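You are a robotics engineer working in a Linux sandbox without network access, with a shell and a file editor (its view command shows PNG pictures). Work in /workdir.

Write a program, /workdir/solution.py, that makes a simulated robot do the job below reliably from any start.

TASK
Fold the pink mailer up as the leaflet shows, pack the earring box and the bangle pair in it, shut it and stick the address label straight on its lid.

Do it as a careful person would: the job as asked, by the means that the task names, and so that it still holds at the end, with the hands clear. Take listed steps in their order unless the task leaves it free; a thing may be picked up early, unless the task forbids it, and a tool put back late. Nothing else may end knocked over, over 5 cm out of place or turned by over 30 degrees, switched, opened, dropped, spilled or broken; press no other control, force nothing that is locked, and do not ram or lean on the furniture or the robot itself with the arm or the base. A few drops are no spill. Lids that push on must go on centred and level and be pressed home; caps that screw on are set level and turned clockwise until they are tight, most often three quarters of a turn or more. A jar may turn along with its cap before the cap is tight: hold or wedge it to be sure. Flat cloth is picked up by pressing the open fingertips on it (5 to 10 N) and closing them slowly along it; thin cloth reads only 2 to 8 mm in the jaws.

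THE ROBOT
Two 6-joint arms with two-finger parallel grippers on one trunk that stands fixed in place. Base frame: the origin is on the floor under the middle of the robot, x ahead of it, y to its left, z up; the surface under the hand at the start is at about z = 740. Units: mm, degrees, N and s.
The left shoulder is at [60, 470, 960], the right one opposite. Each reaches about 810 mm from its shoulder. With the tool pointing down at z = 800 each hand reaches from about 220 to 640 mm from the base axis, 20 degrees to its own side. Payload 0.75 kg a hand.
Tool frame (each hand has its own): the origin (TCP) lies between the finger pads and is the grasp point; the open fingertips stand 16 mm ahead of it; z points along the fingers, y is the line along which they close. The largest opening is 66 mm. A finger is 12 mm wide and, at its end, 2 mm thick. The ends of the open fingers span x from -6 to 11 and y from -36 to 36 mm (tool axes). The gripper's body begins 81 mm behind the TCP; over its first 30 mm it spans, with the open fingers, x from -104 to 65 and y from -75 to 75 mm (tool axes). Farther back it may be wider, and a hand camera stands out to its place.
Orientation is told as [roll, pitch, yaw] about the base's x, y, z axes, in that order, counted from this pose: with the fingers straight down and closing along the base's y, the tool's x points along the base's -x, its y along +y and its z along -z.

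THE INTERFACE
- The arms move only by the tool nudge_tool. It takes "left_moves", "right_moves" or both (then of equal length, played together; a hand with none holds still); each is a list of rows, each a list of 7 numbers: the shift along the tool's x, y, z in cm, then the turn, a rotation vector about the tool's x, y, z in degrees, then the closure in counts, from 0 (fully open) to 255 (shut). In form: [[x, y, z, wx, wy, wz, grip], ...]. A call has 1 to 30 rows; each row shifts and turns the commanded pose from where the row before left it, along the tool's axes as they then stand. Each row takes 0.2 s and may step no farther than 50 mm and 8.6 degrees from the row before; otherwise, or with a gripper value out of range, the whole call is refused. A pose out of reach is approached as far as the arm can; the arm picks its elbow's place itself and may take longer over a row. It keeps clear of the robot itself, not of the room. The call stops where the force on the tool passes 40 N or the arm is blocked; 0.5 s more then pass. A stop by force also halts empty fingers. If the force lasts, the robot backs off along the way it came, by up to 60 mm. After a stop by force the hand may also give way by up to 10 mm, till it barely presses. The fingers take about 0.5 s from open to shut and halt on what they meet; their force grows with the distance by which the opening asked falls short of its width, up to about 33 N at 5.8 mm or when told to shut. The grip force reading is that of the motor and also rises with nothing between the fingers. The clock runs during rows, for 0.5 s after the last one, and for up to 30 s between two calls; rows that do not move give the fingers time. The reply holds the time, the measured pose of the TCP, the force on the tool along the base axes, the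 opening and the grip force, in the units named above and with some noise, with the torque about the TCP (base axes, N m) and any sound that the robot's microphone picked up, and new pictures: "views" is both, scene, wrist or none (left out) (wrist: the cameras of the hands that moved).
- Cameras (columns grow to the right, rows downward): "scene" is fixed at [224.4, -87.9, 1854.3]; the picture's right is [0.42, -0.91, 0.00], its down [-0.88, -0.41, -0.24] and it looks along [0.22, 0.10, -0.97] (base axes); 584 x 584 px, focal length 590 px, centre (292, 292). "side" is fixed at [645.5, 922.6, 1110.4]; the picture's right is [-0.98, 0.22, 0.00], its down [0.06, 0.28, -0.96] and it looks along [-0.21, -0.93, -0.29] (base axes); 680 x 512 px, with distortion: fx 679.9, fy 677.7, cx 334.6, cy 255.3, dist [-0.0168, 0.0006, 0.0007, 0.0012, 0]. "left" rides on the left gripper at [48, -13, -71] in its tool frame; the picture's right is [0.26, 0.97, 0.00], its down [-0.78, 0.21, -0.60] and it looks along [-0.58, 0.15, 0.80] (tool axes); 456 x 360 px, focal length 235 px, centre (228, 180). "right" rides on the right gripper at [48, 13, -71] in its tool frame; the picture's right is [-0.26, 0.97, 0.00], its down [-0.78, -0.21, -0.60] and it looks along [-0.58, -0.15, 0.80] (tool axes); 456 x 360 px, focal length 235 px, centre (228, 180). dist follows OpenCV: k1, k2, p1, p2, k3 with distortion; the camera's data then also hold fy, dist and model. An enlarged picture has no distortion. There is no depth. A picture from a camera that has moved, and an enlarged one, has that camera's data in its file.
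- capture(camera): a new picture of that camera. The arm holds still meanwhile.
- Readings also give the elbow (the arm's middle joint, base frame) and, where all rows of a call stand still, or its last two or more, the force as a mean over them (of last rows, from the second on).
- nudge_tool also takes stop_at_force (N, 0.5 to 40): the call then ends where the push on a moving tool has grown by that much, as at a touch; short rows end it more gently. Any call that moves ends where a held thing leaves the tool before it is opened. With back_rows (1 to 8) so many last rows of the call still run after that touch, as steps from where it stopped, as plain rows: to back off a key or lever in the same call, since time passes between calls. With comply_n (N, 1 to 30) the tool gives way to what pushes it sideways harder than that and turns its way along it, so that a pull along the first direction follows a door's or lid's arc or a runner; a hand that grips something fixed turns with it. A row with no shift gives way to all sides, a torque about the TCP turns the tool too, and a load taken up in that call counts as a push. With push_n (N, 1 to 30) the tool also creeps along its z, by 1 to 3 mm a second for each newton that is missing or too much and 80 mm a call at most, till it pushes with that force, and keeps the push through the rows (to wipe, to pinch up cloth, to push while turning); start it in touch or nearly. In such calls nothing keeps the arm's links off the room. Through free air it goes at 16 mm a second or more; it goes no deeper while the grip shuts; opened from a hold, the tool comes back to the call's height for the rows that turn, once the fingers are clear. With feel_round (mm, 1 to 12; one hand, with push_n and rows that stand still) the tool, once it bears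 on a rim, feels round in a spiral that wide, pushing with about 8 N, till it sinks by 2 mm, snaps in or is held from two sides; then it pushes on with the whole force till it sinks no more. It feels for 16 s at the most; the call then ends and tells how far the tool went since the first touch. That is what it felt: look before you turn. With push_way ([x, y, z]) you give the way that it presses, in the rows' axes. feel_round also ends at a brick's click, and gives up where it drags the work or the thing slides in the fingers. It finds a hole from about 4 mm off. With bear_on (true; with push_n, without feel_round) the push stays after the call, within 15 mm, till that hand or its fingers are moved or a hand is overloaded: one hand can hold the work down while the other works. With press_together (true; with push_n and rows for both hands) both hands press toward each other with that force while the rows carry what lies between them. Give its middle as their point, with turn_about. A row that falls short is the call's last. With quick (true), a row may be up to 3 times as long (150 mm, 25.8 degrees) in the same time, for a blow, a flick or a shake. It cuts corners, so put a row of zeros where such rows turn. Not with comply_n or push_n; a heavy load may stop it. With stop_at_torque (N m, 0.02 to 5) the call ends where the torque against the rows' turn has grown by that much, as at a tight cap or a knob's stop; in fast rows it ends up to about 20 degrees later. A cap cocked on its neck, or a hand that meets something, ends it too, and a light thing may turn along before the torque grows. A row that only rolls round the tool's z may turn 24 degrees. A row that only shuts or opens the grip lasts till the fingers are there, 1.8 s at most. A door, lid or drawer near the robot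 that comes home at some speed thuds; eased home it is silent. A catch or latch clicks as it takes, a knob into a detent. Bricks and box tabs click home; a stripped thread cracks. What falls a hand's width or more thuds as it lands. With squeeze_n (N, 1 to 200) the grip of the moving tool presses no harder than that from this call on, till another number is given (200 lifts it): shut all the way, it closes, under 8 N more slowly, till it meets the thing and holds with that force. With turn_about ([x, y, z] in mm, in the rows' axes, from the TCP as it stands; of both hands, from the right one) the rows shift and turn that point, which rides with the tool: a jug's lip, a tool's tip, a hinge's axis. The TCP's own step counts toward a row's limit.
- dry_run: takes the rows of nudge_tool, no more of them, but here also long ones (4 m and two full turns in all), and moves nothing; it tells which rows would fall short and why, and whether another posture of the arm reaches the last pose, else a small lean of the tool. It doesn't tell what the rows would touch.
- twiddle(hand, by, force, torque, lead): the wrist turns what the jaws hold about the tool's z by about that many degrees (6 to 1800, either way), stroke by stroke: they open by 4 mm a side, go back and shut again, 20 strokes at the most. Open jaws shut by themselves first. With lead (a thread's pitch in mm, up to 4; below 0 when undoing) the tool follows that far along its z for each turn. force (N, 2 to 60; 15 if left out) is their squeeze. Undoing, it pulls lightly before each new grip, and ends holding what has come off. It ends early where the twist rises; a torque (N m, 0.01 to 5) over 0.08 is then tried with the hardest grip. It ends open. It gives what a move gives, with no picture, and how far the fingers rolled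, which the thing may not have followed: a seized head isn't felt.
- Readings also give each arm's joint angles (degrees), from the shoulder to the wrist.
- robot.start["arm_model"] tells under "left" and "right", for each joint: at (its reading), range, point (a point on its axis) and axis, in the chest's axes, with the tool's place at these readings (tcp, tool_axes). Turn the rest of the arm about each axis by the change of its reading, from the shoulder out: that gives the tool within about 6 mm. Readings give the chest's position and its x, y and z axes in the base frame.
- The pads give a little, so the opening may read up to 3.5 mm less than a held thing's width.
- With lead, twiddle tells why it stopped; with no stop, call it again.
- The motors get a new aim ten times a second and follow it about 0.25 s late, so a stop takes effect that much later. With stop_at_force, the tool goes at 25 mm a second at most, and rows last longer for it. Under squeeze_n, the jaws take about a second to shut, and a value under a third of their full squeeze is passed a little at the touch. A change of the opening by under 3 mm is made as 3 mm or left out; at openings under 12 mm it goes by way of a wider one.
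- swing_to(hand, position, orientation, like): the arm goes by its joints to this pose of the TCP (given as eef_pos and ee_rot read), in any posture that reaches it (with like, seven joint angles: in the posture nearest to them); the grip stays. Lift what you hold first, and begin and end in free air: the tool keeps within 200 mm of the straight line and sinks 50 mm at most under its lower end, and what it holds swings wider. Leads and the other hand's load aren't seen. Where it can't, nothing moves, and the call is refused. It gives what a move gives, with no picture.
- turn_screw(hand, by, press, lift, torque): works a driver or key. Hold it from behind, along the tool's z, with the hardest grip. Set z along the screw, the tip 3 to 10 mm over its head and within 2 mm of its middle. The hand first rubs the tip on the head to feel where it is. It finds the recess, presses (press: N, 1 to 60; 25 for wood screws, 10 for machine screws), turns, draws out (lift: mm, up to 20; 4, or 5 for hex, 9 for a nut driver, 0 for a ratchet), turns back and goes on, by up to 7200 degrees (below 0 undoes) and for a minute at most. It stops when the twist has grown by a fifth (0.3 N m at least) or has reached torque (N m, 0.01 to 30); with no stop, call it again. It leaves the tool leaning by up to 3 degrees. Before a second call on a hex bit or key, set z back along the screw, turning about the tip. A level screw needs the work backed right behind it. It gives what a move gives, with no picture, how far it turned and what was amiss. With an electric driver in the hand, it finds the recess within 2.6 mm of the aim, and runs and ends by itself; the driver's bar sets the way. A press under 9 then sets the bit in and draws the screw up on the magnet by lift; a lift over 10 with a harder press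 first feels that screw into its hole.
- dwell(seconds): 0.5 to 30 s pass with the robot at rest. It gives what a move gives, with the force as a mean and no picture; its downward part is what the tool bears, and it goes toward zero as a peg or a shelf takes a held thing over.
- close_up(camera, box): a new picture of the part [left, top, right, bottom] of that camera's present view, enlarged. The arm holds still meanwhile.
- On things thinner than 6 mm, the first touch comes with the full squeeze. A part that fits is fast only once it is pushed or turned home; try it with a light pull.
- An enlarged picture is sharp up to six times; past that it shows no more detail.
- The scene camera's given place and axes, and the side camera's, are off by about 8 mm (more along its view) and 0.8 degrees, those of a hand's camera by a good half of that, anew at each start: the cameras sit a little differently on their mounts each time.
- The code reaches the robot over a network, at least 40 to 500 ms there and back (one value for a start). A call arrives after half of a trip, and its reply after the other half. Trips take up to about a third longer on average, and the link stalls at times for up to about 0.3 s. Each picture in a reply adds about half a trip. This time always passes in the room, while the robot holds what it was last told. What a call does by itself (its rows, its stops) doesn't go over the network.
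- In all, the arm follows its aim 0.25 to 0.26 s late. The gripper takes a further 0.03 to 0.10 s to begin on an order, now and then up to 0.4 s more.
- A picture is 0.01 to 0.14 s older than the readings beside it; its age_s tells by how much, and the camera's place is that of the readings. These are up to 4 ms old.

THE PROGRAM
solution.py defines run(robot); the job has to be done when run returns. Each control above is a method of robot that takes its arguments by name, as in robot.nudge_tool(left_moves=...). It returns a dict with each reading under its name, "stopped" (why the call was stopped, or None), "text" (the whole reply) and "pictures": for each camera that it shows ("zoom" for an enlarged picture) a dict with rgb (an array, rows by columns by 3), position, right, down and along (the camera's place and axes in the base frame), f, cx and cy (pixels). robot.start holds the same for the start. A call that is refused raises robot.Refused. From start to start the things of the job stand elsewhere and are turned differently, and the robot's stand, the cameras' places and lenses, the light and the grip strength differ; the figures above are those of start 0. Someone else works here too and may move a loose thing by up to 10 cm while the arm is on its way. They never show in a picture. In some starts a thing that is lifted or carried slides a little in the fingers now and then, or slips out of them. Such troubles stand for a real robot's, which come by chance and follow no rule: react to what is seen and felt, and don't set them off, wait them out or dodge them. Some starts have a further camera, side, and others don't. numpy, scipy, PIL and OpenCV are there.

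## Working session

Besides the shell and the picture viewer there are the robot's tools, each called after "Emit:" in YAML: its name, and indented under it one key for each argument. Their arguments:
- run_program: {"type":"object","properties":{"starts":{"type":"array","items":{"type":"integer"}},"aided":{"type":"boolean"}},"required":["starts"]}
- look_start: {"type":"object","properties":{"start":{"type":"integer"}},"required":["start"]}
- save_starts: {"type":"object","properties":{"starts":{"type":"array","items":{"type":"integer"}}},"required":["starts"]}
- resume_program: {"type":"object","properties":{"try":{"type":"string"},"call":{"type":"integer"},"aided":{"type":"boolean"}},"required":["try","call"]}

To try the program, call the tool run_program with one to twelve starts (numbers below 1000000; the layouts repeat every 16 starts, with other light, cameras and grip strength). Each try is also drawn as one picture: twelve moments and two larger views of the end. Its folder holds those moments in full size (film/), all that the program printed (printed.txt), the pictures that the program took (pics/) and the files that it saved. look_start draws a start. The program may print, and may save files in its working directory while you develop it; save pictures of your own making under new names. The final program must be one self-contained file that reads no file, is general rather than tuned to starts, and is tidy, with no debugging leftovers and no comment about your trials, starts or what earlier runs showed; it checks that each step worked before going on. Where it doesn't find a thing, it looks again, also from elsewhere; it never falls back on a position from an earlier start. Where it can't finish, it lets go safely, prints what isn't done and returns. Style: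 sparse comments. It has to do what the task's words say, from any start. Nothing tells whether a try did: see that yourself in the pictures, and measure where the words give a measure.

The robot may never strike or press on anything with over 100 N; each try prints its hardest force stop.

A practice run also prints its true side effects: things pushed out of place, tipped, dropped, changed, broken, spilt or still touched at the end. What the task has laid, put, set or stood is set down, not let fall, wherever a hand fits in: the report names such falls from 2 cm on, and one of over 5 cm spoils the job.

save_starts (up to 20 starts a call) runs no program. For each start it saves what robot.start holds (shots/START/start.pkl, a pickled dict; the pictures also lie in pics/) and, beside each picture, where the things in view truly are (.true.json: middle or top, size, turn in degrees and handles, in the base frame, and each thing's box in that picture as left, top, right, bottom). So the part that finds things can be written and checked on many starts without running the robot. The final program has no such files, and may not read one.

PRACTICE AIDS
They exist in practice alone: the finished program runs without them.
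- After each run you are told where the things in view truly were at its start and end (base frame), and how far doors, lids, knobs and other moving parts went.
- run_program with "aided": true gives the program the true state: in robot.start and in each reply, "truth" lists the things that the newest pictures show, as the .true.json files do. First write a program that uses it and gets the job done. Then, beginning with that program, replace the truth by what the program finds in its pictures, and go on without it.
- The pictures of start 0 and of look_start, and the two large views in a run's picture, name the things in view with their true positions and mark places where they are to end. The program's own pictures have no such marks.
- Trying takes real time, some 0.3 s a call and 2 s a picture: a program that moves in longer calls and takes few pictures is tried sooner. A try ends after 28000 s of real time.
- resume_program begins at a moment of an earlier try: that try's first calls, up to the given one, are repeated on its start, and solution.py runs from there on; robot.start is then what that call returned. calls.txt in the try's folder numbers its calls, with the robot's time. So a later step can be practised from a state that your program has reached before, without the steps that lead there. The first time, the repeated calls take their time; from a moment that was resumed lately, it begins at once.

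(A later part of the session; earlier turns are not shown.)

```bash
cd /workdir && cat src/b_mailer.py
```

```text
# ---------------------------------------------------------------- the mailer's shape

def both_halves(half):
    return half + [(-x, y) for x, y in half[::-1]]


def blank_panels():
    """Each panel's parent, a point and the way of its crease, and its outline on the flat blank.

    The mailer's own axes: x to its right, y to its back, z up from the table under the floor's middle.
    """
    ear = [(80, 54.5), (122.8, 54.5), (126.9, 58.6), (126.9, 96.4), (102, 110.7), (80, 112.2)]
    wing = [(72.4, 116.8), (80.8, 117.6), (89.5, 121.3), (98.7, 127), (107.9, 135.5), (116.6, 145.7),
            (125.6, 158.8), (125.6, 188.3), (72.4, 207.2)]
    panels = {
        "floor": (None, (0, 0), X, both_halves([(83.3, -51.5), (83.3, 51.5)])),
        "front": ("floor", (0, -51.5), -X,
                  both_halves([(0.01, -103.5), (7.6, -106.6), (10.7, -114.2), (80, -114.2), (80, -51.5)])),
        "back": ("floor", (0, 51.5), X, both_halves([(80, 51.5), (80, 114.6)])),
        "lid": ("back", (0, 114.6), X, both_halves([(72.4, 114.6), (72.4, 214.3)])),
        "tuck": ("lid", (0, 214.3), X,
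                 both_halves([(67.2, 214.3), (67.2, 248.5), (65.5, 257), (61.2, 264), (54.3, 268.5), (44.6, 270.7)])),
    }
    for s in (1, -1):
        sided = {
            "outer": ("floor", 83.3, [(83.3, -51.5), (89, -52.8), (146.2, -52.8), (146.2, 52.8), (89, 52.8), (83.3, 51.5)]),
            "top": (("outer", s), 146.2, [(146.2, -48.7), (153.2, -48.7), (153.2, 48.7), (146.2, 48.7)]),
            "inner": (("top", s), 153.2, [(153.2, -48.7), (213.2, -45.8), (213.2, -10.2), (216, -8.5), (216, 8.5),
                                          (213.2, 10.2), (213.2, 45.8), (153.2, 48.7)]),
            "front ear": ("front", 80, [(x, -y) for x, y in ear[::-1]]),
            "back ear": ("back", 80, ear),
            "wing": ("lid", 72.4, wing),
        }
        for name, (parent, crease, outline) in sided.items():
            panels[name, s] = (parent, (s * crease, 0), -s * Y, [(s * x, y) for x, y in outline[::s]])
    return {name: (parent, np.array([*point, CARD / 2]), way, np.array(outline, float))
            for name, (parent, point, way, outline) in panels.items()}


PANELS = blank_panels()
SLOTS = [np.array([(x - 2.3, -10.8), (x - 2.3, 10.8), (x + 2.3, 10.8), (x + 2.3, -10.8)]) for x in (76.5, -76.5)]


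def flat_cells():
    """The blank in cells of 1 mm that hold their panel's number from 1; cell [i, j] is at x = j - 230, y = i - 130."""
    cells = np.zeros((420, 460), np.uint8)
    for number, (*_, outline) in enumerate(PANELS.values(), 1):
        cv2.fillPoly(cells, [np.int32(np.round((outline + [230, 130]) * 16))], number, shift=4)
    return cv2.fillPoly(cells, [np.int32(slot + [230.5, 130.5]) for slot in SLOTS], 0)


def panel_edges(spacing=4.0):
    """Points along the panels' outlines on the flat blank, the edges' ways, their panels and which edges are cut."""
    edges = []
    for number, (name, (parent, _, _, outline)) in enumerate(PANELS.items()):
        joined = [np.float32(panel[3]) for other, panel in PANELS.items() if other == parent or panel[0] == name]
        for ring in [outline] + (SLOTS if name == "floor" else []):
            for a, b in zip(ring, np.roll(ring, -1, 0)):
                count = int(norm(b - a) / spacing)
                for t in (np.arange(count) + 0.5) / count:
                    point = a + t * (b - a)
                    cut = all(cv2.pointPolygonTest(other, tuple(point), True) < -0.3 for other in joined)
                    edges.append(([*point, CARD / 2], [*unit(b - a), 0], number, cut))
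    return map(np.array, zip(*edges))


CELLS = flat_cells()
EDGE_POINTS, EDGE_WAYS, EDGE_PANELS, EDGE_CUT = panel_edges()


class Place:
    """Where a thing stands and how it is turned."""

    z = TABLE

    def __init__(self, x, y, yaw, z=TABLE):
        self.x, self.y, self.yaw, self.z = x, y, yaw, z
        self.R = spin(Z, yaw)

    @property
    def p(self):
        return np.array([self.x, self.y, self.z])

    def at(self, points):
        return np.asarray(points, float) @ self.R.T + self.p

    def own(self, points):
        return (np.asarray(points, float) - self.p) @ self.R


class Mailer(Place):
    """Where the mailer stands and how far each crease is folded."""

    def __init__(self, x, y, yaw, folds=None):
        super().__init__(x, y, yaw)
        self.folds = dict.fromkeys(PANELS, 0.0) | (folds or {})

    def folded(self, folds):
        return Mailer(self.x, self.y, self.yaw, self.folds | folds)

    def moved(self, by, creases=()):
        """Shifted and turned by the first three numbers, and with these creases folded on by the others."""
        folds = {name: self.folds[name] + more for name, more in zip(creases, by[3:])}
        return Mailer(self.x + by[0], self.y + by[1], self.yaw + by[2], self.folds | folds)

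    def lid_hinge(self):
        """The middle of the lid's crease in the mailer's axes, and the lid's angle from the back."""
        back = self.folds["back"]
        return np.array([0, 51.5 + 63.1 * cosd(back), CARD / 2 + 63.1 * sind(back)]), back + self.folds["lid"]

    def frames(self):
        """For each panel, the turn and shift that take the flat blank's points to the base frame."""
        found = {None: (self.R, self.at([0, 0, 0]))}
        for name, (parent, point, way, _) in PANELS.items():
            R, p = found[parent]
            fold = spin(way, self.folds[name])
            found[name] = R @ fold, p + R @ (point - fold @ point)
        return [np.array(part) for part in zip(*(found[name] for name in PANELS))]

    def edges(self, eye):
        """Edge points and ways with the pink on their left as the eye sees them: of the near faces, then the far."""
        R, p = (part[EDGE_PANELS] for part in self.frames())
        points = np.einsum("nij,nj->ni", R, EDGE_POINTS) + p
        face = np.sign(((eye - points) * R[:, :, 2]).sum(1))[:, None]
        ways, half = face * np.einsum("nij,nj->ni", R, EDGE_WAYS), face * CARD / 2 * R[:, :, 2]
        return np.vstack([points + half, points - half]), np.vstack([ways, -ways])

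    def depth(self, eye, points):
        """The share of the way from the eye to each point at which card is first met."""
        R, p = self.frames()
        start = np.einsum("kji,kj->ki", R, eye - p)[:, None]
        way = (points - eye) @ R
        share = (CARD / 2 - start[..., 2]) / way[..., 2]
        cell = np.clip(np.round(start + share[..., None] * way)[..., :2] + [230, 130], 0, [459, 419]).astype(int)
        met = CELLS[cell[..., 1], cell[..., 0]] == np.arange(1, len(PANELS) + 1)[:, None]
        return np.where(met & (share > 0), share, np.inf).min(0)

    def showing(self, eye):
        """At which edge points the eye sees pink give way to the room or to the pale cut of the card."""
        (near, far), (ways, _) = (np.split(part, 2) for part in self.edges(eye))
        out = np.cross(ways, eye - near)
        out /= np.linalg.norm(out, axis=1)[:, None]
        cut = EDGE_CUT & (((far - near) * out).sum(1) > 1.2)
        clear = 1 - 6 / np.linalg.norm(near - eye, axis=1)
        over, before, beyond = (self.depth(eye, at) for at in ((near + far) / 2 + 0.7 * out, near - out, far + 2 * out))
        return np.r_[np.isfinite(before) & (cut | np.isinf(beyond)), np.isfinite(beyond) & cut] & np.tile(over > clear, 2)


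def hanging_on(creases):
    """Which edge points move with these creases."""
    moving = set(creases)
    for name, (parent, *_) in PANELS.items():
        if parent in moving:
            moving.add(name)
    return np.tile(np.array([name in moving for name in PANELS])[EDGE_PANELS], 2)


# ---------------------------------------------------------------- seeing the mailer

CELL = 4.0


def sample(image, pixels, outside=np.nan):
    pixels = np.clip(pixels - 0.5, -9, 9999).astype(np.float32)
    return cv2.remap(image, pixels[..., 0], pixels[..., 1], cv2.INTER_LINEAR,
                     borderMode=cv2.BORDER_CONSTANT, borderValue=[outside] * 3)


def smooth(rgb, sigma=0.7):
    return cv2.GaussianBlur(rgb.astype(np.float32), (0, 0), sigma)


def log_colours(rgb):
    return np.moveaxis(np.log(smooth(rgb) + 12), -1, 0)


def search(camera, image, z, pattern, reach, yaws, method=cv2.TM_CCORR):
    """How well a pattern(x, y) fits the image at best, laid on the level plane at z, and where."""
    xs, ys = np.arange(-220.0, 980, CELL), np.arange(-780.0, 780, CELL)
    grid = np.dstack([*np.meshgrid(xs, ys), np.full((len(ys), len(xs)), z)])
    level = sample(np.float32(image), camera.project(grid), 0)
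    cells = int(reach / CELL)
    j, i = np.meshgrid(*[CELL * np.arange(-cells, cells + 1)] * 2)
    best = (-np.inf,)
    for yaw in yaws:
        turned = np.float32(pattern(i * sind(yaw) + j * cosd(yaw), i * cosd(yaw) - j * sind(yaw)))
        _, score, _, place = cv2.minMaxLoc(cv2.matchTemplate(level, turned, method))
        best = max(best, (score, yaw, place))
    score, yaw, (column, row) = best
    return score, Place(xs[column + cells], ys[row + cells], wrap(yaw), z)


def find_mailer(camera, mailer):
    """The mailer, folded as it is and seen about as at its last place, anywhere in the picture; or None."""
    cells = np.zeros((700, 700), np.uint8)
    for R, p, (*_, outline) in zip(*mailer.frames(), PANELS.values()):
        shadow = mailer.own(camera.cast(camera.project(outline @ R[:, :2].T + p), TABLE))
        cv2.fillPoly(cells, [np.int32(shadow[:, :2] + 350)], 1)
    shape = np.float32(2.5 * cells - 1.5 * cv2.dilate(cells, np.ones((29, 29), np.uint8)))
    r, g, b = log_colours(camera.rgb)
    pink = np.where(camera.rgb.max(2) > 95, np.clip((r + b - 2 * g - 0.05) / 0.12, -1, 1), 0)
    turns = 180 if mailer.folds["back"] < 45 else 45
    score, place = search(camera, pink, TABLE, lambda x, y: sample(shape, np.dstack([x, y]) + 350.5, 0), 288,
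                          mailer.yaw + np.arange(-turns, turns, 3))
    return Mailer(place.x, place.y, place.yaw, mailer.folds) if score * CELL ** 2 > 0.3 * cells.sum() else None


def pink_image(rgb):
    """Pinkness for finding edges, with gaps where the dark robot is in the way."""
    image = smooth(rgb) @ np.float32([1, -2, 1])
    dark = cv2.morphologyEx(np.uint8(rgb.max(2) < 75), cv2.MORPH_OPEN, np.ones((5, 5)))
    image[cv2.dilate(dark, np.ones((5, 5))) > 0] = np.nan
    return image


def edge_falls(camera, image, points, ways, reach):
    """Each edge point's pixel and way out, steps along that way, and how much the image falls off at each."""
    pixels = camera.project(points)
    along = camera.project(points + 0.2 * ways) - pixels
    out = np.column_stack([-along[:, 1], along[:, 0]]) / np.maximum(np.hypot(*along.T), 1e-9)[:, None]
    steps = np.arange(-reach - 1.5, reach + 1.6, 0.25)
    values = sample(image, pixels[:, None] + out[:, None] * steps[:, None])
    return pixels, out, steps[4:-4], values[:, :-8] - values[:, 8:]


def seek_edges(camera, image, points, ways, reach, least=16):
    """For each point of an outline, the nearby pixel where the image falls off outward, and the way out."""
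    pixels, out, steps, fall = edge_falls(camera, image, points, ways, reach)
    fall = np.nan_to_num(fall)
    at, most = fall.argmax(1), fall.max(1)
    share = np.clip(fall - 0.6 * most[:, None], 0, None) * (abs(steps - steps[at, None]) < 2)
    offset = share @ steps / np.maximum(share.sum(1), 1e-9)
    return pixels + out * offset[:, None], out, (most > least) & (at > 0) & (at < len(steps) - 1)


def fit_edges(view, image, shown, doubt, reaches):
    """The numbers x for which view(x), a camera with edge points and ways, fits the image, and which points fit."""
    x = np.zeros(len(doubt))
    for reach in reaches:
        camera, points, ways = view(x)
        chosen = np.flatnonzero(shown(x))
        targets, out, ok = seek_edges(camera, image, points[chosen], ways[chosen], reach)

        def misses(x):
            camera, points, _ = view(x)
            return np.r_[((camera.project(points[chosen]) - targets) * out).sum(1)[ok], x / doubt]

        miss = misses(x)
        slope = np.column_stack([(misses(x + 0.01 * way) - miss) / 0.01 for way in np.eye(len(x))])
        fit = least_squares(lambda new: miss + slope @ (new - x), x, lambda _: slope.copy(), (-2 * doubt, 2 * doubt),
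                            loss="cauchy", f_scale=max(0.4, reach / 6), x_scale=doubt)
        x = fit.x
    return x, chosen[ok][abs(fit.fun[:-len(x)]) < reach / 3]


def locate_camera(camera, mailer, reaches):
    """The camera's pose that fits the mailer's outline, and how many of its points fit."""
    edges, shown = mailer.edges(camera.p), mailer.showing(camera.p)
    x, fitting = fit_edges(lambda x: (camera.moved(x), *edges), pink_image(camera.rgb), lambda _: shown,
                           np.repeat((30, 6), 3), reaches)
    return camera.moved(x), len(fitting)


def likeness(camera, image, mailer, chosen):
    """How well the picture bears out these of the mailer's edge points; those that it shows at one place count as one."""
    shown = chosen & mailer.showing(camera.p)
    if not shown.any():
        return 0.0
    points, ways = mailer.edges(camera.p)
    pixels, out, _, fall = edge_falls(camera, image, points[shown], ways[shown], 1.0)
    places = np.hstack([pixels * norm(camera.p - mailer.at([0, 0, 0])) / camera.f, 3 * out])
    crowd = np.clip(1 - cdist(places, places) / 4, 0, 1).sum(1)
    return np.nansum((np.clip(fall.max(1) / 25, 0, 1) - 0.4) / crowd)


def locate_mailer(camera, mailer, spans=None, reach=12.0):
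    """The mailer's place, and the folds of some creases within their spans; also the share of its edges that fit."""
    spans = spans or {}
    creases = [name for name in PANELS if name in spans]
    image, eye = pink_image(camera.rgb), camera.p
    scale = camera.f / norm(eye - mailer.at([0, 0, 0]))

    def refined(start, free, chosen, reach):
        x, fitting = fit_edges(lambda x: (camera, *start.moved(x, free).edges(eye)), image,
                               lambda x: chosen & start.moved(x, free).showing(eye),
                               np.r_[reach, reach, reach / 2, [2] * len(free)],
                               np.maximum(scale * np.geomspace(reach, 1.8, 2 + int(reach / 4)), 2))
        return start.moved(x, free), fitting

    mailer, fitting = refined(mailer, [], ~hanging_on(creases), reach)
    for k, name in enumerate(creases):
        chosen = ~hanging_on(creases[k + 1:])
        expected = mailer.folds[name]
        step = 0.7 if name in ("back", "lid") else 1.5
        mailer = max((mailer.folded({name: fold}) for fold in np.arange(*spans[name], step)),
                     key=lambda m: likeness(camera, image, m, chosen) - 0.03 * abs(m.folds[name] - expected))
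    if creases:
        mailer, fitting = refined(mailer, creases, True, 2.5)
    in_view = np.isfinite(sample(image, camera.project(mailer.edges(eye)[0][None, mailer.showing(eye)])))
    return mailer, len(fitting) / max(in_view.sum(), 60)


def locate_hand_camera(camera, mailer):
    tries = [locate_camera(camera.moved(np.r_[0, 0, 0, lean]), mailer, (25, 18, 12, 8, 5, 3))
             for lean in (0 * X, 3.5 * X, -3.5 * X, 3.5 * Y, -3.5 * Y, 4 * Z, -4 * Z)]
    return locate_camera(max(tries, key=lambda t: t[1])[0], mailer, (3, 2))


def calibrate(arms, mailer, sights):
    """Fit the joints' offsets, the cameras' mounts and the blank's place to (arm, joints, camera) sights."""
    doubt = np.r_[np.tile([0.8, 0.6, 0.6, 2.5, 1.5, 3, 5, 5, 5, 0.3, 0.3, 0.3], len(arms)), 20, 20, 4]

    def unpack(y):
        x = y * doubt
        found = {arm: (v[:6], (turn(v[9:]) @ arm.mount[0], arm.mount[1] + v[6:9]))
                 for arm, v in zip(arms, x[:-3].reshape(-1, 12))}
        return found, Mailer(mailer.x + x[-3], mailer.y + x[-2], mailer.yaw + x[-1])

    def misses(y):
        found, placed = unpack(y)
        rest = []
        for arm, q, camera in sights:
            offset, mount = found[arm]
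            p, R = arm.forward(q + offset)
            rest += [(placed.at(mailer.own(camera.p)) - p - R @ mount[1]) / 0.5,
                     turn_of(placed.R @ mailer.R.T @ camera.R @ (R @ mount[0]).T) / 0.12]
        return np.concatenate(rest + [y])

    fit = least_squares(misses, least_squares(misses, np.zeros(len(doubt))).x, loss="soft_l1", f_scale=2)
    found, placed = unpack(fit.x)
    if np.median(abs(fit.fun[:-len(doubt)])) > 2:
        raise Trouble("the hands' pictures of the blank do not agree")
    for arm, (offset, mount) in found.items():
        arm.offset, arm.mount = offset, mount
        arm.goal = arm.pose_at(arm.q_goal, arm.goal.gap)
    return placed
```

```bash
cd /workdir && cat src/c_things.py src/d_hand.py
```

```text
# ---------------------------------------------------------------- seeing the goods and the label

BOARD = TABLE + 11
FEEDER = TABLE + 75

Shape = namedtuple("Shape", "name corners height tint")


def purple(rgb):
    r, g, b = log_colours(rgb)
    return np.clip(np.minimum(r, b) - g, 0, 0.5) * 200


def teal(rgb):
    r, g, b = log_colours(rgb)
    return np.clip(np.minimum(g, b) - r + 0.2, 0, 0.9) * 110


def white(rgb):
    return smooth(rgb).min(2)


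def rectangle(half, near, far):
    return np.array([(-half, near, 0), (half, near, 0), (half, far, 0), (-half, far, 0)], float)


EARRING_BOX = Shape("earring box", rectangle(25, -25, 25), 19, purple)
BANGLES = Shape("bangle pair", np.array([(30.8 * cosd(a), 30.8 * sind(a), 0) for a in range(0, 360, 10)]), 19, teal)
LABEL = Shape("address label", rectangle(25, -35, 35), 0, white)
PINCH = np.array([12, -26, 0])
HELD_LABEL = LABEL._replace(corners=PINCH + (LABEL.corners - PINCH) @ turn([-5, -18, 0]).T)


def rim(corners, spacing=3.0):
    """Points along a closed outline, and its way at each."""
    sides = [(a, b, int(norm(b - a) / spacing)) for a, b in zip(corners, np.roll(corners, -1, 0))]
    pairs = [(a + (k + 0.5) / count * (b - a), unit(b - a)) for a, b, count in sides for k in range(count)]
    return np.array(pairs).transpose(1, 0, 2)


def locate_shape(camera, shape, place, reach, span=0):
    """The place near the given one where the shape's outline fits the picture, and the share of it that fits.

    Its size in the picture may raise or lower it within the span.
    """
    points, ways = rim(shape.corners)
    facing = (np.cross(ways, Z) * (place.own(camera.p) - points)).sum(1) > 0
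    points[~facing, 2] += shape.height
    middle = place.at(shape.height / 2 * Z)
    scale = camera.f / norm(camera.p - middle)

    def moved(x):
        p = place.p + [x[0], x[1], 0]
        p = p + x[3] * (camera.p - p - shape.height / 2 * Z)
        return Place(p[0], p[1], place.yaw + x[2], p[2])

    blot = cv2.getStructuringElement(cv2.MORPH_ELLIPSE, [int(2 * scale) * 2 + 1] * 2)
    x, fitting = fit_edges(lambda x: (camera, moved(x).at(points), ways @ moved(x).R.T),
                           cv2.morphologyEx(shape.tint(camera.rgb), cv2.MORPH_CLOSE, blot), lambda _: np.ones(len(points)),
                           np.array([reach, reach, 2 * reach, 0.06]), np.maximum(scale * np.geomspace(reach, 2.4, 5), 2.5))
    x[3] = np.clip(x[3], *np.array([-span, span]) / abs(camera.p - middle)[2])
    return moved(x), len(fitting) / len(points)


def on_feeder(x, y):
    """The colours of the label on its feeder, seen from above."""
    colours = np.where(((abs(x) < 56) & (y > -4))[..., None], (65, 68, 72), (170, 125, 75))
    return np.where(((abs(x) < 25) & (abs(y) < 35))[..., None], 210, colours)


def find_shape(camera, shape, z, span=0):
    """Where in the picture a shape stands with its foot at z, or within the span of that; or None."""
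    if shape is LABEL:
        score, place = search(camera, camera.rgb, z, on_feeder, 56, range(0, 360, 10), cv2.TM_CCOEFF_NORMED)
        seen, yaws = score > 0.6, [place.yaw]
    else:
        score, place = search(camera, shape.tint(camera.rgb) > 55, z + 10, lambda x, y: np.clip(4 - np.hypot(x, y) / 11, 0, 1), 44, [0])
        seen, yaws = score > 15, (0, 30, 60)
    if not seen:
        return None
    place = max((locate_shape(camera, shape, Place(place.x, place.y, yaw, z), 10) for yaw in yaws), key=lambda fit: fit[1])[0]
    place, share = locate_shape(camera, shape, place, 4, span)
    return place if share > 0.55 else None


# ---------------------------------------------------------------- the hands at the mailer

LID = 99.7
BENCH, SQUARE = 360, -90


def ray(degrees):
    """The way that rises by this angle from the mailer's middle toward a hand's own side."""
    return np.array([cosd(degrees), 0, sind(degrees)])


def upright(degrees):
    """The way that rises by this angle from the mailer's back, over the top and to its front."""
    return np.array([0, cosd(degrees), sind(degrees)])


def slope(down, back=0):
    """The way of fingers that point in from their own side."""
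    return np.array([-cosd(down) * cosd(back), cosd(down) * sind(back), -sind(down)])


def behind(pose, by):
    return shifted(pose, -by * pose.R[:, 2])


class Hand:
    """An arm at work on the mailer. Places are told in the mailer's axes, with x toward the arm's own side."""

    def __init__(self, job, arm):
        self.job, self.rig, self.arm = job, job.rig, arm
        self.s = -arm.side
        self.way_back = []

    def way(self, vector):
        return self.job.mailer.R @ (np.array([self.s, 1, 1]) * vector)

    def pose(self, point, z, x, gap=0.0):
        return Pose(self.job.mailer.at([0, 0, 0]) + self.way(point), axes(self.way(z), self.way(x)), gap)

    def outer_pad(self, point, down, x, gap):
        return self.pose(point + gap / 2 * ray(down + 90), slope(down), x, gap)

    def inner_pad(self, point, down, x, gap):
        return self.pose(point - gap / 2 * ray(down + 90), slope(down), x, gap)

    def off(self, pose, by):
        return shifted(pose, self.way(by))

    def pressing(self, pose, force):
        return self.arm.pressing(pose, self.way(force))

    def move(self, way, step=5.0, **options):
        self.rig.move({self.arm: way}, step=step, **options)

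    def aside(self, q):
        """These joint angles with the wrist moved high beside the mailer."""
        return np.r_[self.arm.wrist_to([320, self.job.mailer.y - 420 * self.s, TABLE + 390]), q[3:]]

    def prepare(self, poses):
        """Turn the wrist, clear of the mailer, so that the hand can pass through these poses; gives the first's joints."""
        arm = self.arm
        q = arm.entry(poses)
        flips = q[4] * arm.q_goal[4] < 0
        if flips or abs(q - arm.q_goal)[3:].max() > 75:
            if norm((arm.q_goal - self.aside(q))[:3]) > 15:
                self.rig.travel({arm: (self.aside(arm.q_goal), arm.goal.gap)})
            if flips:
                self.rig.swing(arm, self.aside(q))
            else:
                self.rig.travel({arm: (self.aside(q), poses[0].gap)})
        return q

    def approach(self, *poses):
        self.rig.travel({self.arm: (self.prepare(poses), poses[0].gap)})

    def withdraw(self, back=50):
        if back:
            self.move(behind(self.arm.goal, back), 16)
        self.rig.travel({self.arm: (self.aside(self.arm.q_goal), self.arm.goal.gap)})

    def leave(self):
        self.withdraw(110 if self.arm.goal.p[2] < TABLE + 110 else 0)

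    def pinch(self, pose):
        """Shut the fingers; tells whether there is card between them."""
        self.move(pose._replace(gap=0), rest=2)
        return 0.8 < self.arm.width < 4.5

    def hold_flap(self):
        """Hold the blank down by its flat side flap."""
        down = self.pose([182, 0, 3], slope(88), -X)
        self.approach(shifted(down, 90 * Z))
        self.move(shifted(down, 6 * Z), 12)
        self.move([down, self.pressing(down, -11 * Z)], 3)

    def front_grip(self, gap):
        return self.pose([35, -51.5, 46], slope(57), -X, gap)

    def hold_front(self):
        """Hold the box by its front wall."""
        self.approach(shifted(self.front_grip(44), 70 * Z))
        self.move(self.front_grip(44), 12)
        self.rig.settle(self.arm)
        if not self.pinch(self.front_grip(0)):
            self.let_go()
            raise Trouble("the front wall was missed")
        self.move(self.pressing(self.front_grip(0), -10 * Z))

    def slide(self, y):
        """Draw the box, held by its front wall, along the table till it stands square at this y."""
        if not self.job.stands_at(y):
            self.move(self.front_grip(0))
            self.job.mailer = Mailer(BENCH, y, SQUARE, self.job.mailer.folds)
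            self.move(self.front_grip(0), 10)
            self.move(self.pressing(self.front_grip(0), -10 * Z))

    def hold_side(self):
        """Hold the box down by the outer edge of its side wall, out of the lid's way; the rear finger bears."""
        down = self.pose([83, -18, 68], slope(60, -6), -X, 58)
        self.approach(self.off(down, [25, 0, 45]))
        self.move(shifted(down, 5 * Z), 12)
        self.rig.settle(self.arm)
        self.move([down, self.pressing(down, -16 * Z)], 3)

    def let_go(self):
        here = self.arm.here._replace(gap=self.arm.goal.gap)
        loose = here._replace(gap=max(here.gap, 24))
        self.move([here, loose, self.off(loose, [20, 0, 60])], 10)
        self.withdraw(0)

    def clear(self):
        """From wherever it stands: put back what the hand carries, open it and take it aside."""
        arm = self.arm
        self.rig.swing(arm, arm.q)
        way_back, self.way_back = self.way_back, []
        if way_back:
            self.move([shifted(arm.goal, max(way_back[0].p[2] - arm.goal.p[2], 0) * Z)._replace(gap=0), *way_back], 8)
        if arm.goal.p[2] < TABLE + 240 and norm((arm.q_goal - self.aside(arm.q_goal))[:3]) > 3:
            loose = arm.goal._replace(gap=min(arm.width + 18, OPEN))
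            self.move(loose, 5, rest=2, squeeze_n=200)
            self.move([behind(loose, 45), shifted(behind(loose, 45), 55 * Z)], 8)
        self.withdraw(0)

    def pry(self, crease, length, x, top, then=(), let_go=True):
        """Catch a flat panel's edge with one fingertip and lift it to this angle."""
        def tip(out, up):
            return self.outer_pad(np.add(crease, [out, 0, up]), 75, x, OPEN)

        def lifting(angle, push, lift):
            pose = tip(length * cosd(angle), length * sind(angle) + 0.3)
            return self.pressing(pose, lift * ray(angle + 90) - push * ray(angle))

        self.approach(tip(length + 12, 0.75 * length), tip(length, 0), *then)
        self.move(tip(length + 5, 6), 12)
        self.rig.settle(self.arm)
        self.move([tip(length + 5, 0), self.pressing(tip(length + 5, 0.3), -6 * Z), lifting(0, 9, -6)]
                  + [lifting(angle, 6, min(angle / 6, 2.5)) for angle in range(12, top + 1, 12)], 3)
        self.job.peek("pried", (self.arm.name,))
        if let_go:
            self.move([tip(length * cosd(top) + 14, length * sind(top) - 2), tip(length + 12, 0.75 * length)], 9)
            self.job.peek("released", (self.arm.name,))

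    def ear_grip(self, end, angle, gap=0.0, out=14):
        """The grip on a wall's ear with the wall at this angle; end is 1 for the back, -1 for the front."""
        up = np.array([0, end * cosd(angle), sind(angle)])
        hand = ray(46 - 16 * sind(angle) ** 2 if end > 0 else 47)
        point = [80, 51.5 * end, CARD / 2] + 32 * up + out * unit(hand - up * (hand @ up))
        return self.pose(point, -hand, -end * up, gap)

    def scoop_ear(self, end):
        """Lift the ear of a flat wall and slip a finger under it."""
        def tip(x, z, gap=30):
            return self.outer_pad(np.array([x, 83.5 * end, z]), 46, -Y, gap)

        roll = [self.ear_grip(end, angle) for angle in range(0, 170, 33)]
        self.pry([80, 78 * end, 0], 46.9, -Y, 48, roll if end < 0 else ())
        self.move(tip(150, 55), 12)
        self.approach(tip(150, 55), *roll)
        self.move([tip(140, 24), tip(130, 4)], 10)
        self.rig.settle(self.arm)
        self.move([tip(113, 3), tip(108, 10, 26), self.ear_grip(end, 0, 12, 32), self.ear_grip(end, 0, 8, 15)])

    def raise_wall(self, name):
        """Fold a wall far over by its ear, so that it springs back to upright."""
        end, start = 1 if name == "back" else -1, self.job.mailer.folds[name]
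        if start < 30:
            start = 0
            self.scoop_ear(end)
        else:
            self.approach(behind(self.ear_grip(end, start, 34), 70),
                          *[self.ear_grip(end, angle) for angle in np.linspace(start, 166, 4)])
            self.move(self.ear_grip(end, start, 34), 10)
        if self.pinch(self.ear_grip(end, start)):
            def folding(angle):
                push = np.clip((angle - 100) / 10, 0, 5) * np.array([0, -end * sind(angle), cosd(angle)])
                return self.pressing(self.ear_grip(end, angle), push)

            for angle in np.linspace(start, 166, 13)[1:].reshape(3, -1):
                self.move([folding(a) for a in angle], 10)
            self.rig.call("dwell", seconds=15)
            self.move([self.ear_grip(end, a) for a in np.linspace(166, 95, 6)[1:]], 14)
        self.move(self.arm.goal._replace(gap=18))
        self.withdraw(90)

    def fold_ear(self, end):
        """Push an ear round till it lies nearly on its wall, so that it springs back to square."""
        def pushing(angle, clear=0):
            table = BACK_EAR if end > 0 else FRONT_EAR
            down, back, z = (np.interp(angle, table[0], row) for row in table[1:])
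            along = np.array([cosd(angle), -end * sind(angle), 0])
            face = np.array([sind(angle), end * cosd(angle), 0])
            tool = abs(face @ axes(slope(down, back), Y))
            clear += CARD / 2 + 5 * tool[0] + 2.4 * tool[1]
            hinge = [80, end * (51.5 + z * cosd(wall)), z]
            return self.pose(hinge + np.interp(angle, (45, 100), (31, 35)) * along + clear * face, slope(down, back), Y)

        wall = self.job.mailer.folds["back"] if end > 0 else 90
        angles = np.linspace(5, 160, 10)
        self.approach(behind(pushing(-12, 22), 55), *map(pushing, angles))
        self.move(pushing(-12, 22), 14)
        self.move([self.pressing(pushing(angle), -2.5 * np.array([sind(angle), end * cosd(angle), 0])) for angle in angles], 7)
        self.rig.call("dwell", seconds=4)
        self.job.peek("ear over", ("scene",))
        self.move([pushing(angle) for angle in np.linspace(158, 80, 5)[1:]], 12)
        self.move(behind(self.arm.goal, 55), 12)

    def nudge_back_wall(self):
        """Push the back wall upright by the lid's wing."""
        def tip(x, y, z=125):
            return self.pose([x, y, z], slope(55), Y)

        self.approach(tip(175, 0, 150), tip(165, 115), tip(110, 48))
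        self.move([tip(165, 115), tip(110, 115)], 16)
        self.move(tip(110, 48), 8)
        self.move([tip(110, 100), tip(175, 100)], 16)

    def lift_side(self):
        """Break a side flap's three creases: pry up its end, raise it by that, and fold its top over in a deeper grip."""
        def behind_flap(fold):
            return self.outer_pad(on_flap(0, fold / 6, fold * 5 / 6, 60) - 22 * ray(70), 70, Y, 30)

        def by_end(rise, gap=CARD):
            down = 70 - rise / 21
            return self.outer_pad(on_flap(rise, (down - rise) / 6, (down - rise) * 5 / 6, 26), down, Y, gap)._replace(gap=gap - CARD)

        def by_top(rise, down, gap=CARD):
            return self.outer_pad(on_flap(rise, down - rise, 0, -4.5), down, Y, gap)._replace(gap=gap - CARD)

        def deepen():
            for push in (3, 7):
                self.move([by_end(84, 16), self.pressing(by_top(84, 66, 16), -push * ray(66))], 4, rest=1)
                self.job.peek("slid", (self.arm.name,))
                if self.arm.here.p[2] < by_top(84, 66, 16).p[2] + 6:
                    return self.pinch(by_top(84, 66))
            return False

        ahead = [behind_flap(50), by_end(11), by_top(84, 66), by_top(6, 102)]
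        self.pry([150, -22, 0], 62, Y, 60, ahead)
        self.pry([150, -22, 0], 62, Y, 36, ahead, let_go=False)
        self.move([behind_flap(50), behind_flap(70)], 7)
        if not self.pinch(by_end(11)):
            raise Trouble("the side flap was missed")
        self.job.peek("side pinched", (self.arm.name,))
        self.move([by_end(rise) for rise in (20, 30, 40, 50, 60, 68, 76, 84)], 7)
        self.job.peek("raised", (self.arm.name,))
        if deepen():
            self.job.peek("deep", (self.arm.name,))
            self.move([by_top(72, 78), by_top(60, 86), by_top(45, 92), by_top(25, 98), by_top(6, 102)], 6, rest=10)
            self.job.peek("top over", (self.arm.name, "side"))
            self.move([by_top(20, 96), by_top(40, 90)], 8)
            self.job.peek("back", (self.arm.name,))
        loose = self.arm.goal._replace(gap=24)
        self.move([loose, behind(loose, 75)], 9)
        self.job.peek("free", (self.arm.name, "side"))

    def roll_side(self):
        """Draw a loosened side flap over the ears and squeeze its tab home; tells whether it clicked."""
        def drawing(rise, top, inner, out, down, gap):
            return self.inner_pad(on_flap(rise, top, inner, out), down, spin(slope(down), (90 - down) / 2) @ Y, gap)

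        def squeezing(z, gap):
            return self.pose([85.5 - max(gap, 11) / 2, -19, z], -Z, Y, gap)

        start = self.off(drawing(30, 50, 18, 20, 58, 40), [22, 0, 0])
        self.approach(self.off(start, [10, 0, 75]), start, squeezing(12, 0))
        self.move(start, 14)
        self.move([drawing(30, 50, 18, 20, 58, 40), drawing(50, 54, 22, 18, 58, 44), drawing(70, 60, 25, 16, 58, 52),
                   drawing(85, 70, 28, 16, 58, 58)], 7)
        self.job.peek("drawn", (self.arm.name,))
        self.move([self.pressing(drawing(90, 85, 30, 18, 60, 46), 3 * ray(240)),
                   self.pressing(drawing(90, 95, 30, 22, 66, 34), 4 * ray(260))], 5)
        self.job.peek("ironed", (self.arm.name,))
        self.move([drawing(90, 90, 45, 38, 75, 39), drawing(90, 90, 56, 38, 82, 32), squeezing(26, 32), squeezing(9, 34)], 6)
        self.job.peek("low", (self.arm.name,))
        self.rig.heard = ""
        for gap, force in ((9.2, 2), (8.4, 2), (10, 2), (0, 16), (9.2, 2), (8.8, 2), (0, 20), (9.6, 2)):
            self.move(squeezing(13, gap), 3, rest=5)
            self.move(self.pressing(squeezing(5, gap), -force * Z), 1.5 + force / 10, rest=3)
            self.job.peek("squeezed", (self.arm.name,))
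            if "click" in self.rig.heard:
                break
            self.move([squeezing(9, gap), squeezing(9, 14), squeezing(20, 14)], 4)
        self.move([squeezing(13, 11)._replace(gap=26), squeezing(95, 11)._replace(gap=26)], 12)
        self.withdraw(0)
        return "click" in self.rig.heard

    def fold_wing(self):
        """Push the lid's wing round and press it nearly flat on the lid, so that it springs back to square."""
        hinge, rise = self.job.mailer.lid_hinge()
        inside = upright(rise + 90)

        def pushing(angle, clear=0, out=42):
            along, face = X * cosd(angle) + inside * sind(angle), X * sind(angle) - inside * cosd(angle)
            tip = 72.4 * X + hinge + 58 * upright(rise) + out * along + (CARD / 2 + 2.4 * max(cosd(angle), 0) + clear) * face
            gap = np.clip((tip - hinge) @ inside + 2 + (160 - angle) / 2.5, 8, OPEN) if angle > 90 else OPEN
            return self.pose(tip - gap / 2 * inside, slope(25), -X, gap)

        way = [pushing(angle) for angle in (5, 25, 45, 65, 85, 105, 125, 145)] + [pushing(168, out=34)]
        self.approach(behind(pushing(0, 20), 50), *way)
        self.move(pushing(0, 20), 14)
        self.move(way[:5], 7)
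        self.job.peek("wing 85", ("side",))
        self.move(way[5:], 6, rest=5)
        self.job.peek("wing flat", ("side",))
        self.move(way[-2:3:-1], 12)
        self.withdraw()

    def crease_tuck(self):
        """Fold the tuck flap over once by its side edge."""
        hinge, rise = self.job.mailer.lid_hinge()

        def grip(angle, gap=0):
            along = upright(rise + angle)
            return self.pose(57 * X + hinge + LID * upright(rise) + 30 * along, -X, -along, gap)

        start = self.job.mailer.folds["tuck"]
        way = [grip(angle) for angle in np.linspace(start, 120, 9)]
        self.approach(behind(grip(start, 40), 40), *way)
        self.move(grip(start, 40), 10)
        self.rig.settle(self.arm)
        if self.pinch(grip(start)):
            self.move(way, 12)
            self.job.peek("tuck over", ("side",))
            self.move(way[-2:3:-1], 14)
        self.move(self.arm.goal._replace(gap=24))
        self.withdraw()

    def tuck_in(self):
        """With one finger on the lid and one on the tuck flap, lead the flap in behind the front wall; press the lid home."""
        hinge, start = self.job.mailer.lid_hinge()

        def jaws(front, gap, lean):
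            return self.pose(front + gap / 2 * upright(lean), -cosd(68) * X - sind(68) * upright(lean + 90), -X, gap)

        def straddling(rise, fold, slack=0, clear=0, drive=0):
            corner, top = hinge + LID * upright(rise), upright(rise - 90)
            tip = corner + 30 * upright(rise + fold) + (CARD / 2 + clear) * upright(rise + fold - 90)
            lean = np.clip((rise - 90) / 4, 0, 15)
            gap = (CARD / 2 + slack - (tip - corner) @ top) / (upright(lean) @ top)
            return self.pressing(jaws(tip, gap, lean), -np.clip((fold - 55) / 15, 0, 3) * upright(rise) - drive * top)

        def on_lid(rise, force):
            back = hinge + 68 * upright(rise) + CARD / 2 * upright(rise - 90)
            return self.pressing(jaws(back - OPEN * upright(15), OPEN, 15), force * upright(rise + 90))

        first = straddling(start, 50, 10, 6)
        closing = [straddling(rise, 118, drive=2.5) for rise in np.linspace(start, 160, 9)[1:]]
        self.approach(shifted(first, 50 * Z), closing[-1], on_lid(180, 0))
        self.move(first, 12)
        self.move([straddling(start, fold, slack) for fold, slack in ((65, 9), (80, 7), (95, 4), (108, 1))], 5)
        self.job.peek("tuck bent", ("side",))
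        self.move(closing[:3], 6)
        self.job.peek("tuck 3", ("side",))
        self.move(closing[3:6], 6)
        self.job.peek("tuck near", ("side",))
        self.move(closing[6:], 4)
        self.job.peek("tuck in", ("side",))
        self.move(on_lid(161, 3), 4)
        self.job.peek("let go", ("side",))
        self.move([on_lid(170, 5), on_lid(180, 12)], 4)
        self.job.peek("pressed", ("side",))
        self.rig.call("dwell", seconds=12)
        self.move([on_lid(180, 0), shifted(on_lid(180, 0), 70 * Z)], 8)
        self.job.peek("off", ("side",))
        self.withdraw(0)


# For an ear's angle: how steeply the fingers point down, how far to the back, and at what height they push.
BACK_EAR = [(10, 30, 55, 75, 125), (38, 38, 38, 41, 44), (0, 4, 23, 26, 24), (13, 13, 15, 14, 14)]
FRONT_EAR = [(-12, 40, 90, 125, 158), (65, 52, 45, 42, 40), (0, 0, -5, -12, -15), (32, 22, 16, 14, 14)]


def on_flap(rise, top, inner, out):
    """A point on the outside of a side flap's last panel, with its three creases folded by these angles."""
    return ([83.3, -22, CARD / 2] + 62.9 * ray(rise) + 7 * ray(rise + top) + out * ray(rise + top + inner)
            + CARD / 2 * ray(rise + top + inner - 90))
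```

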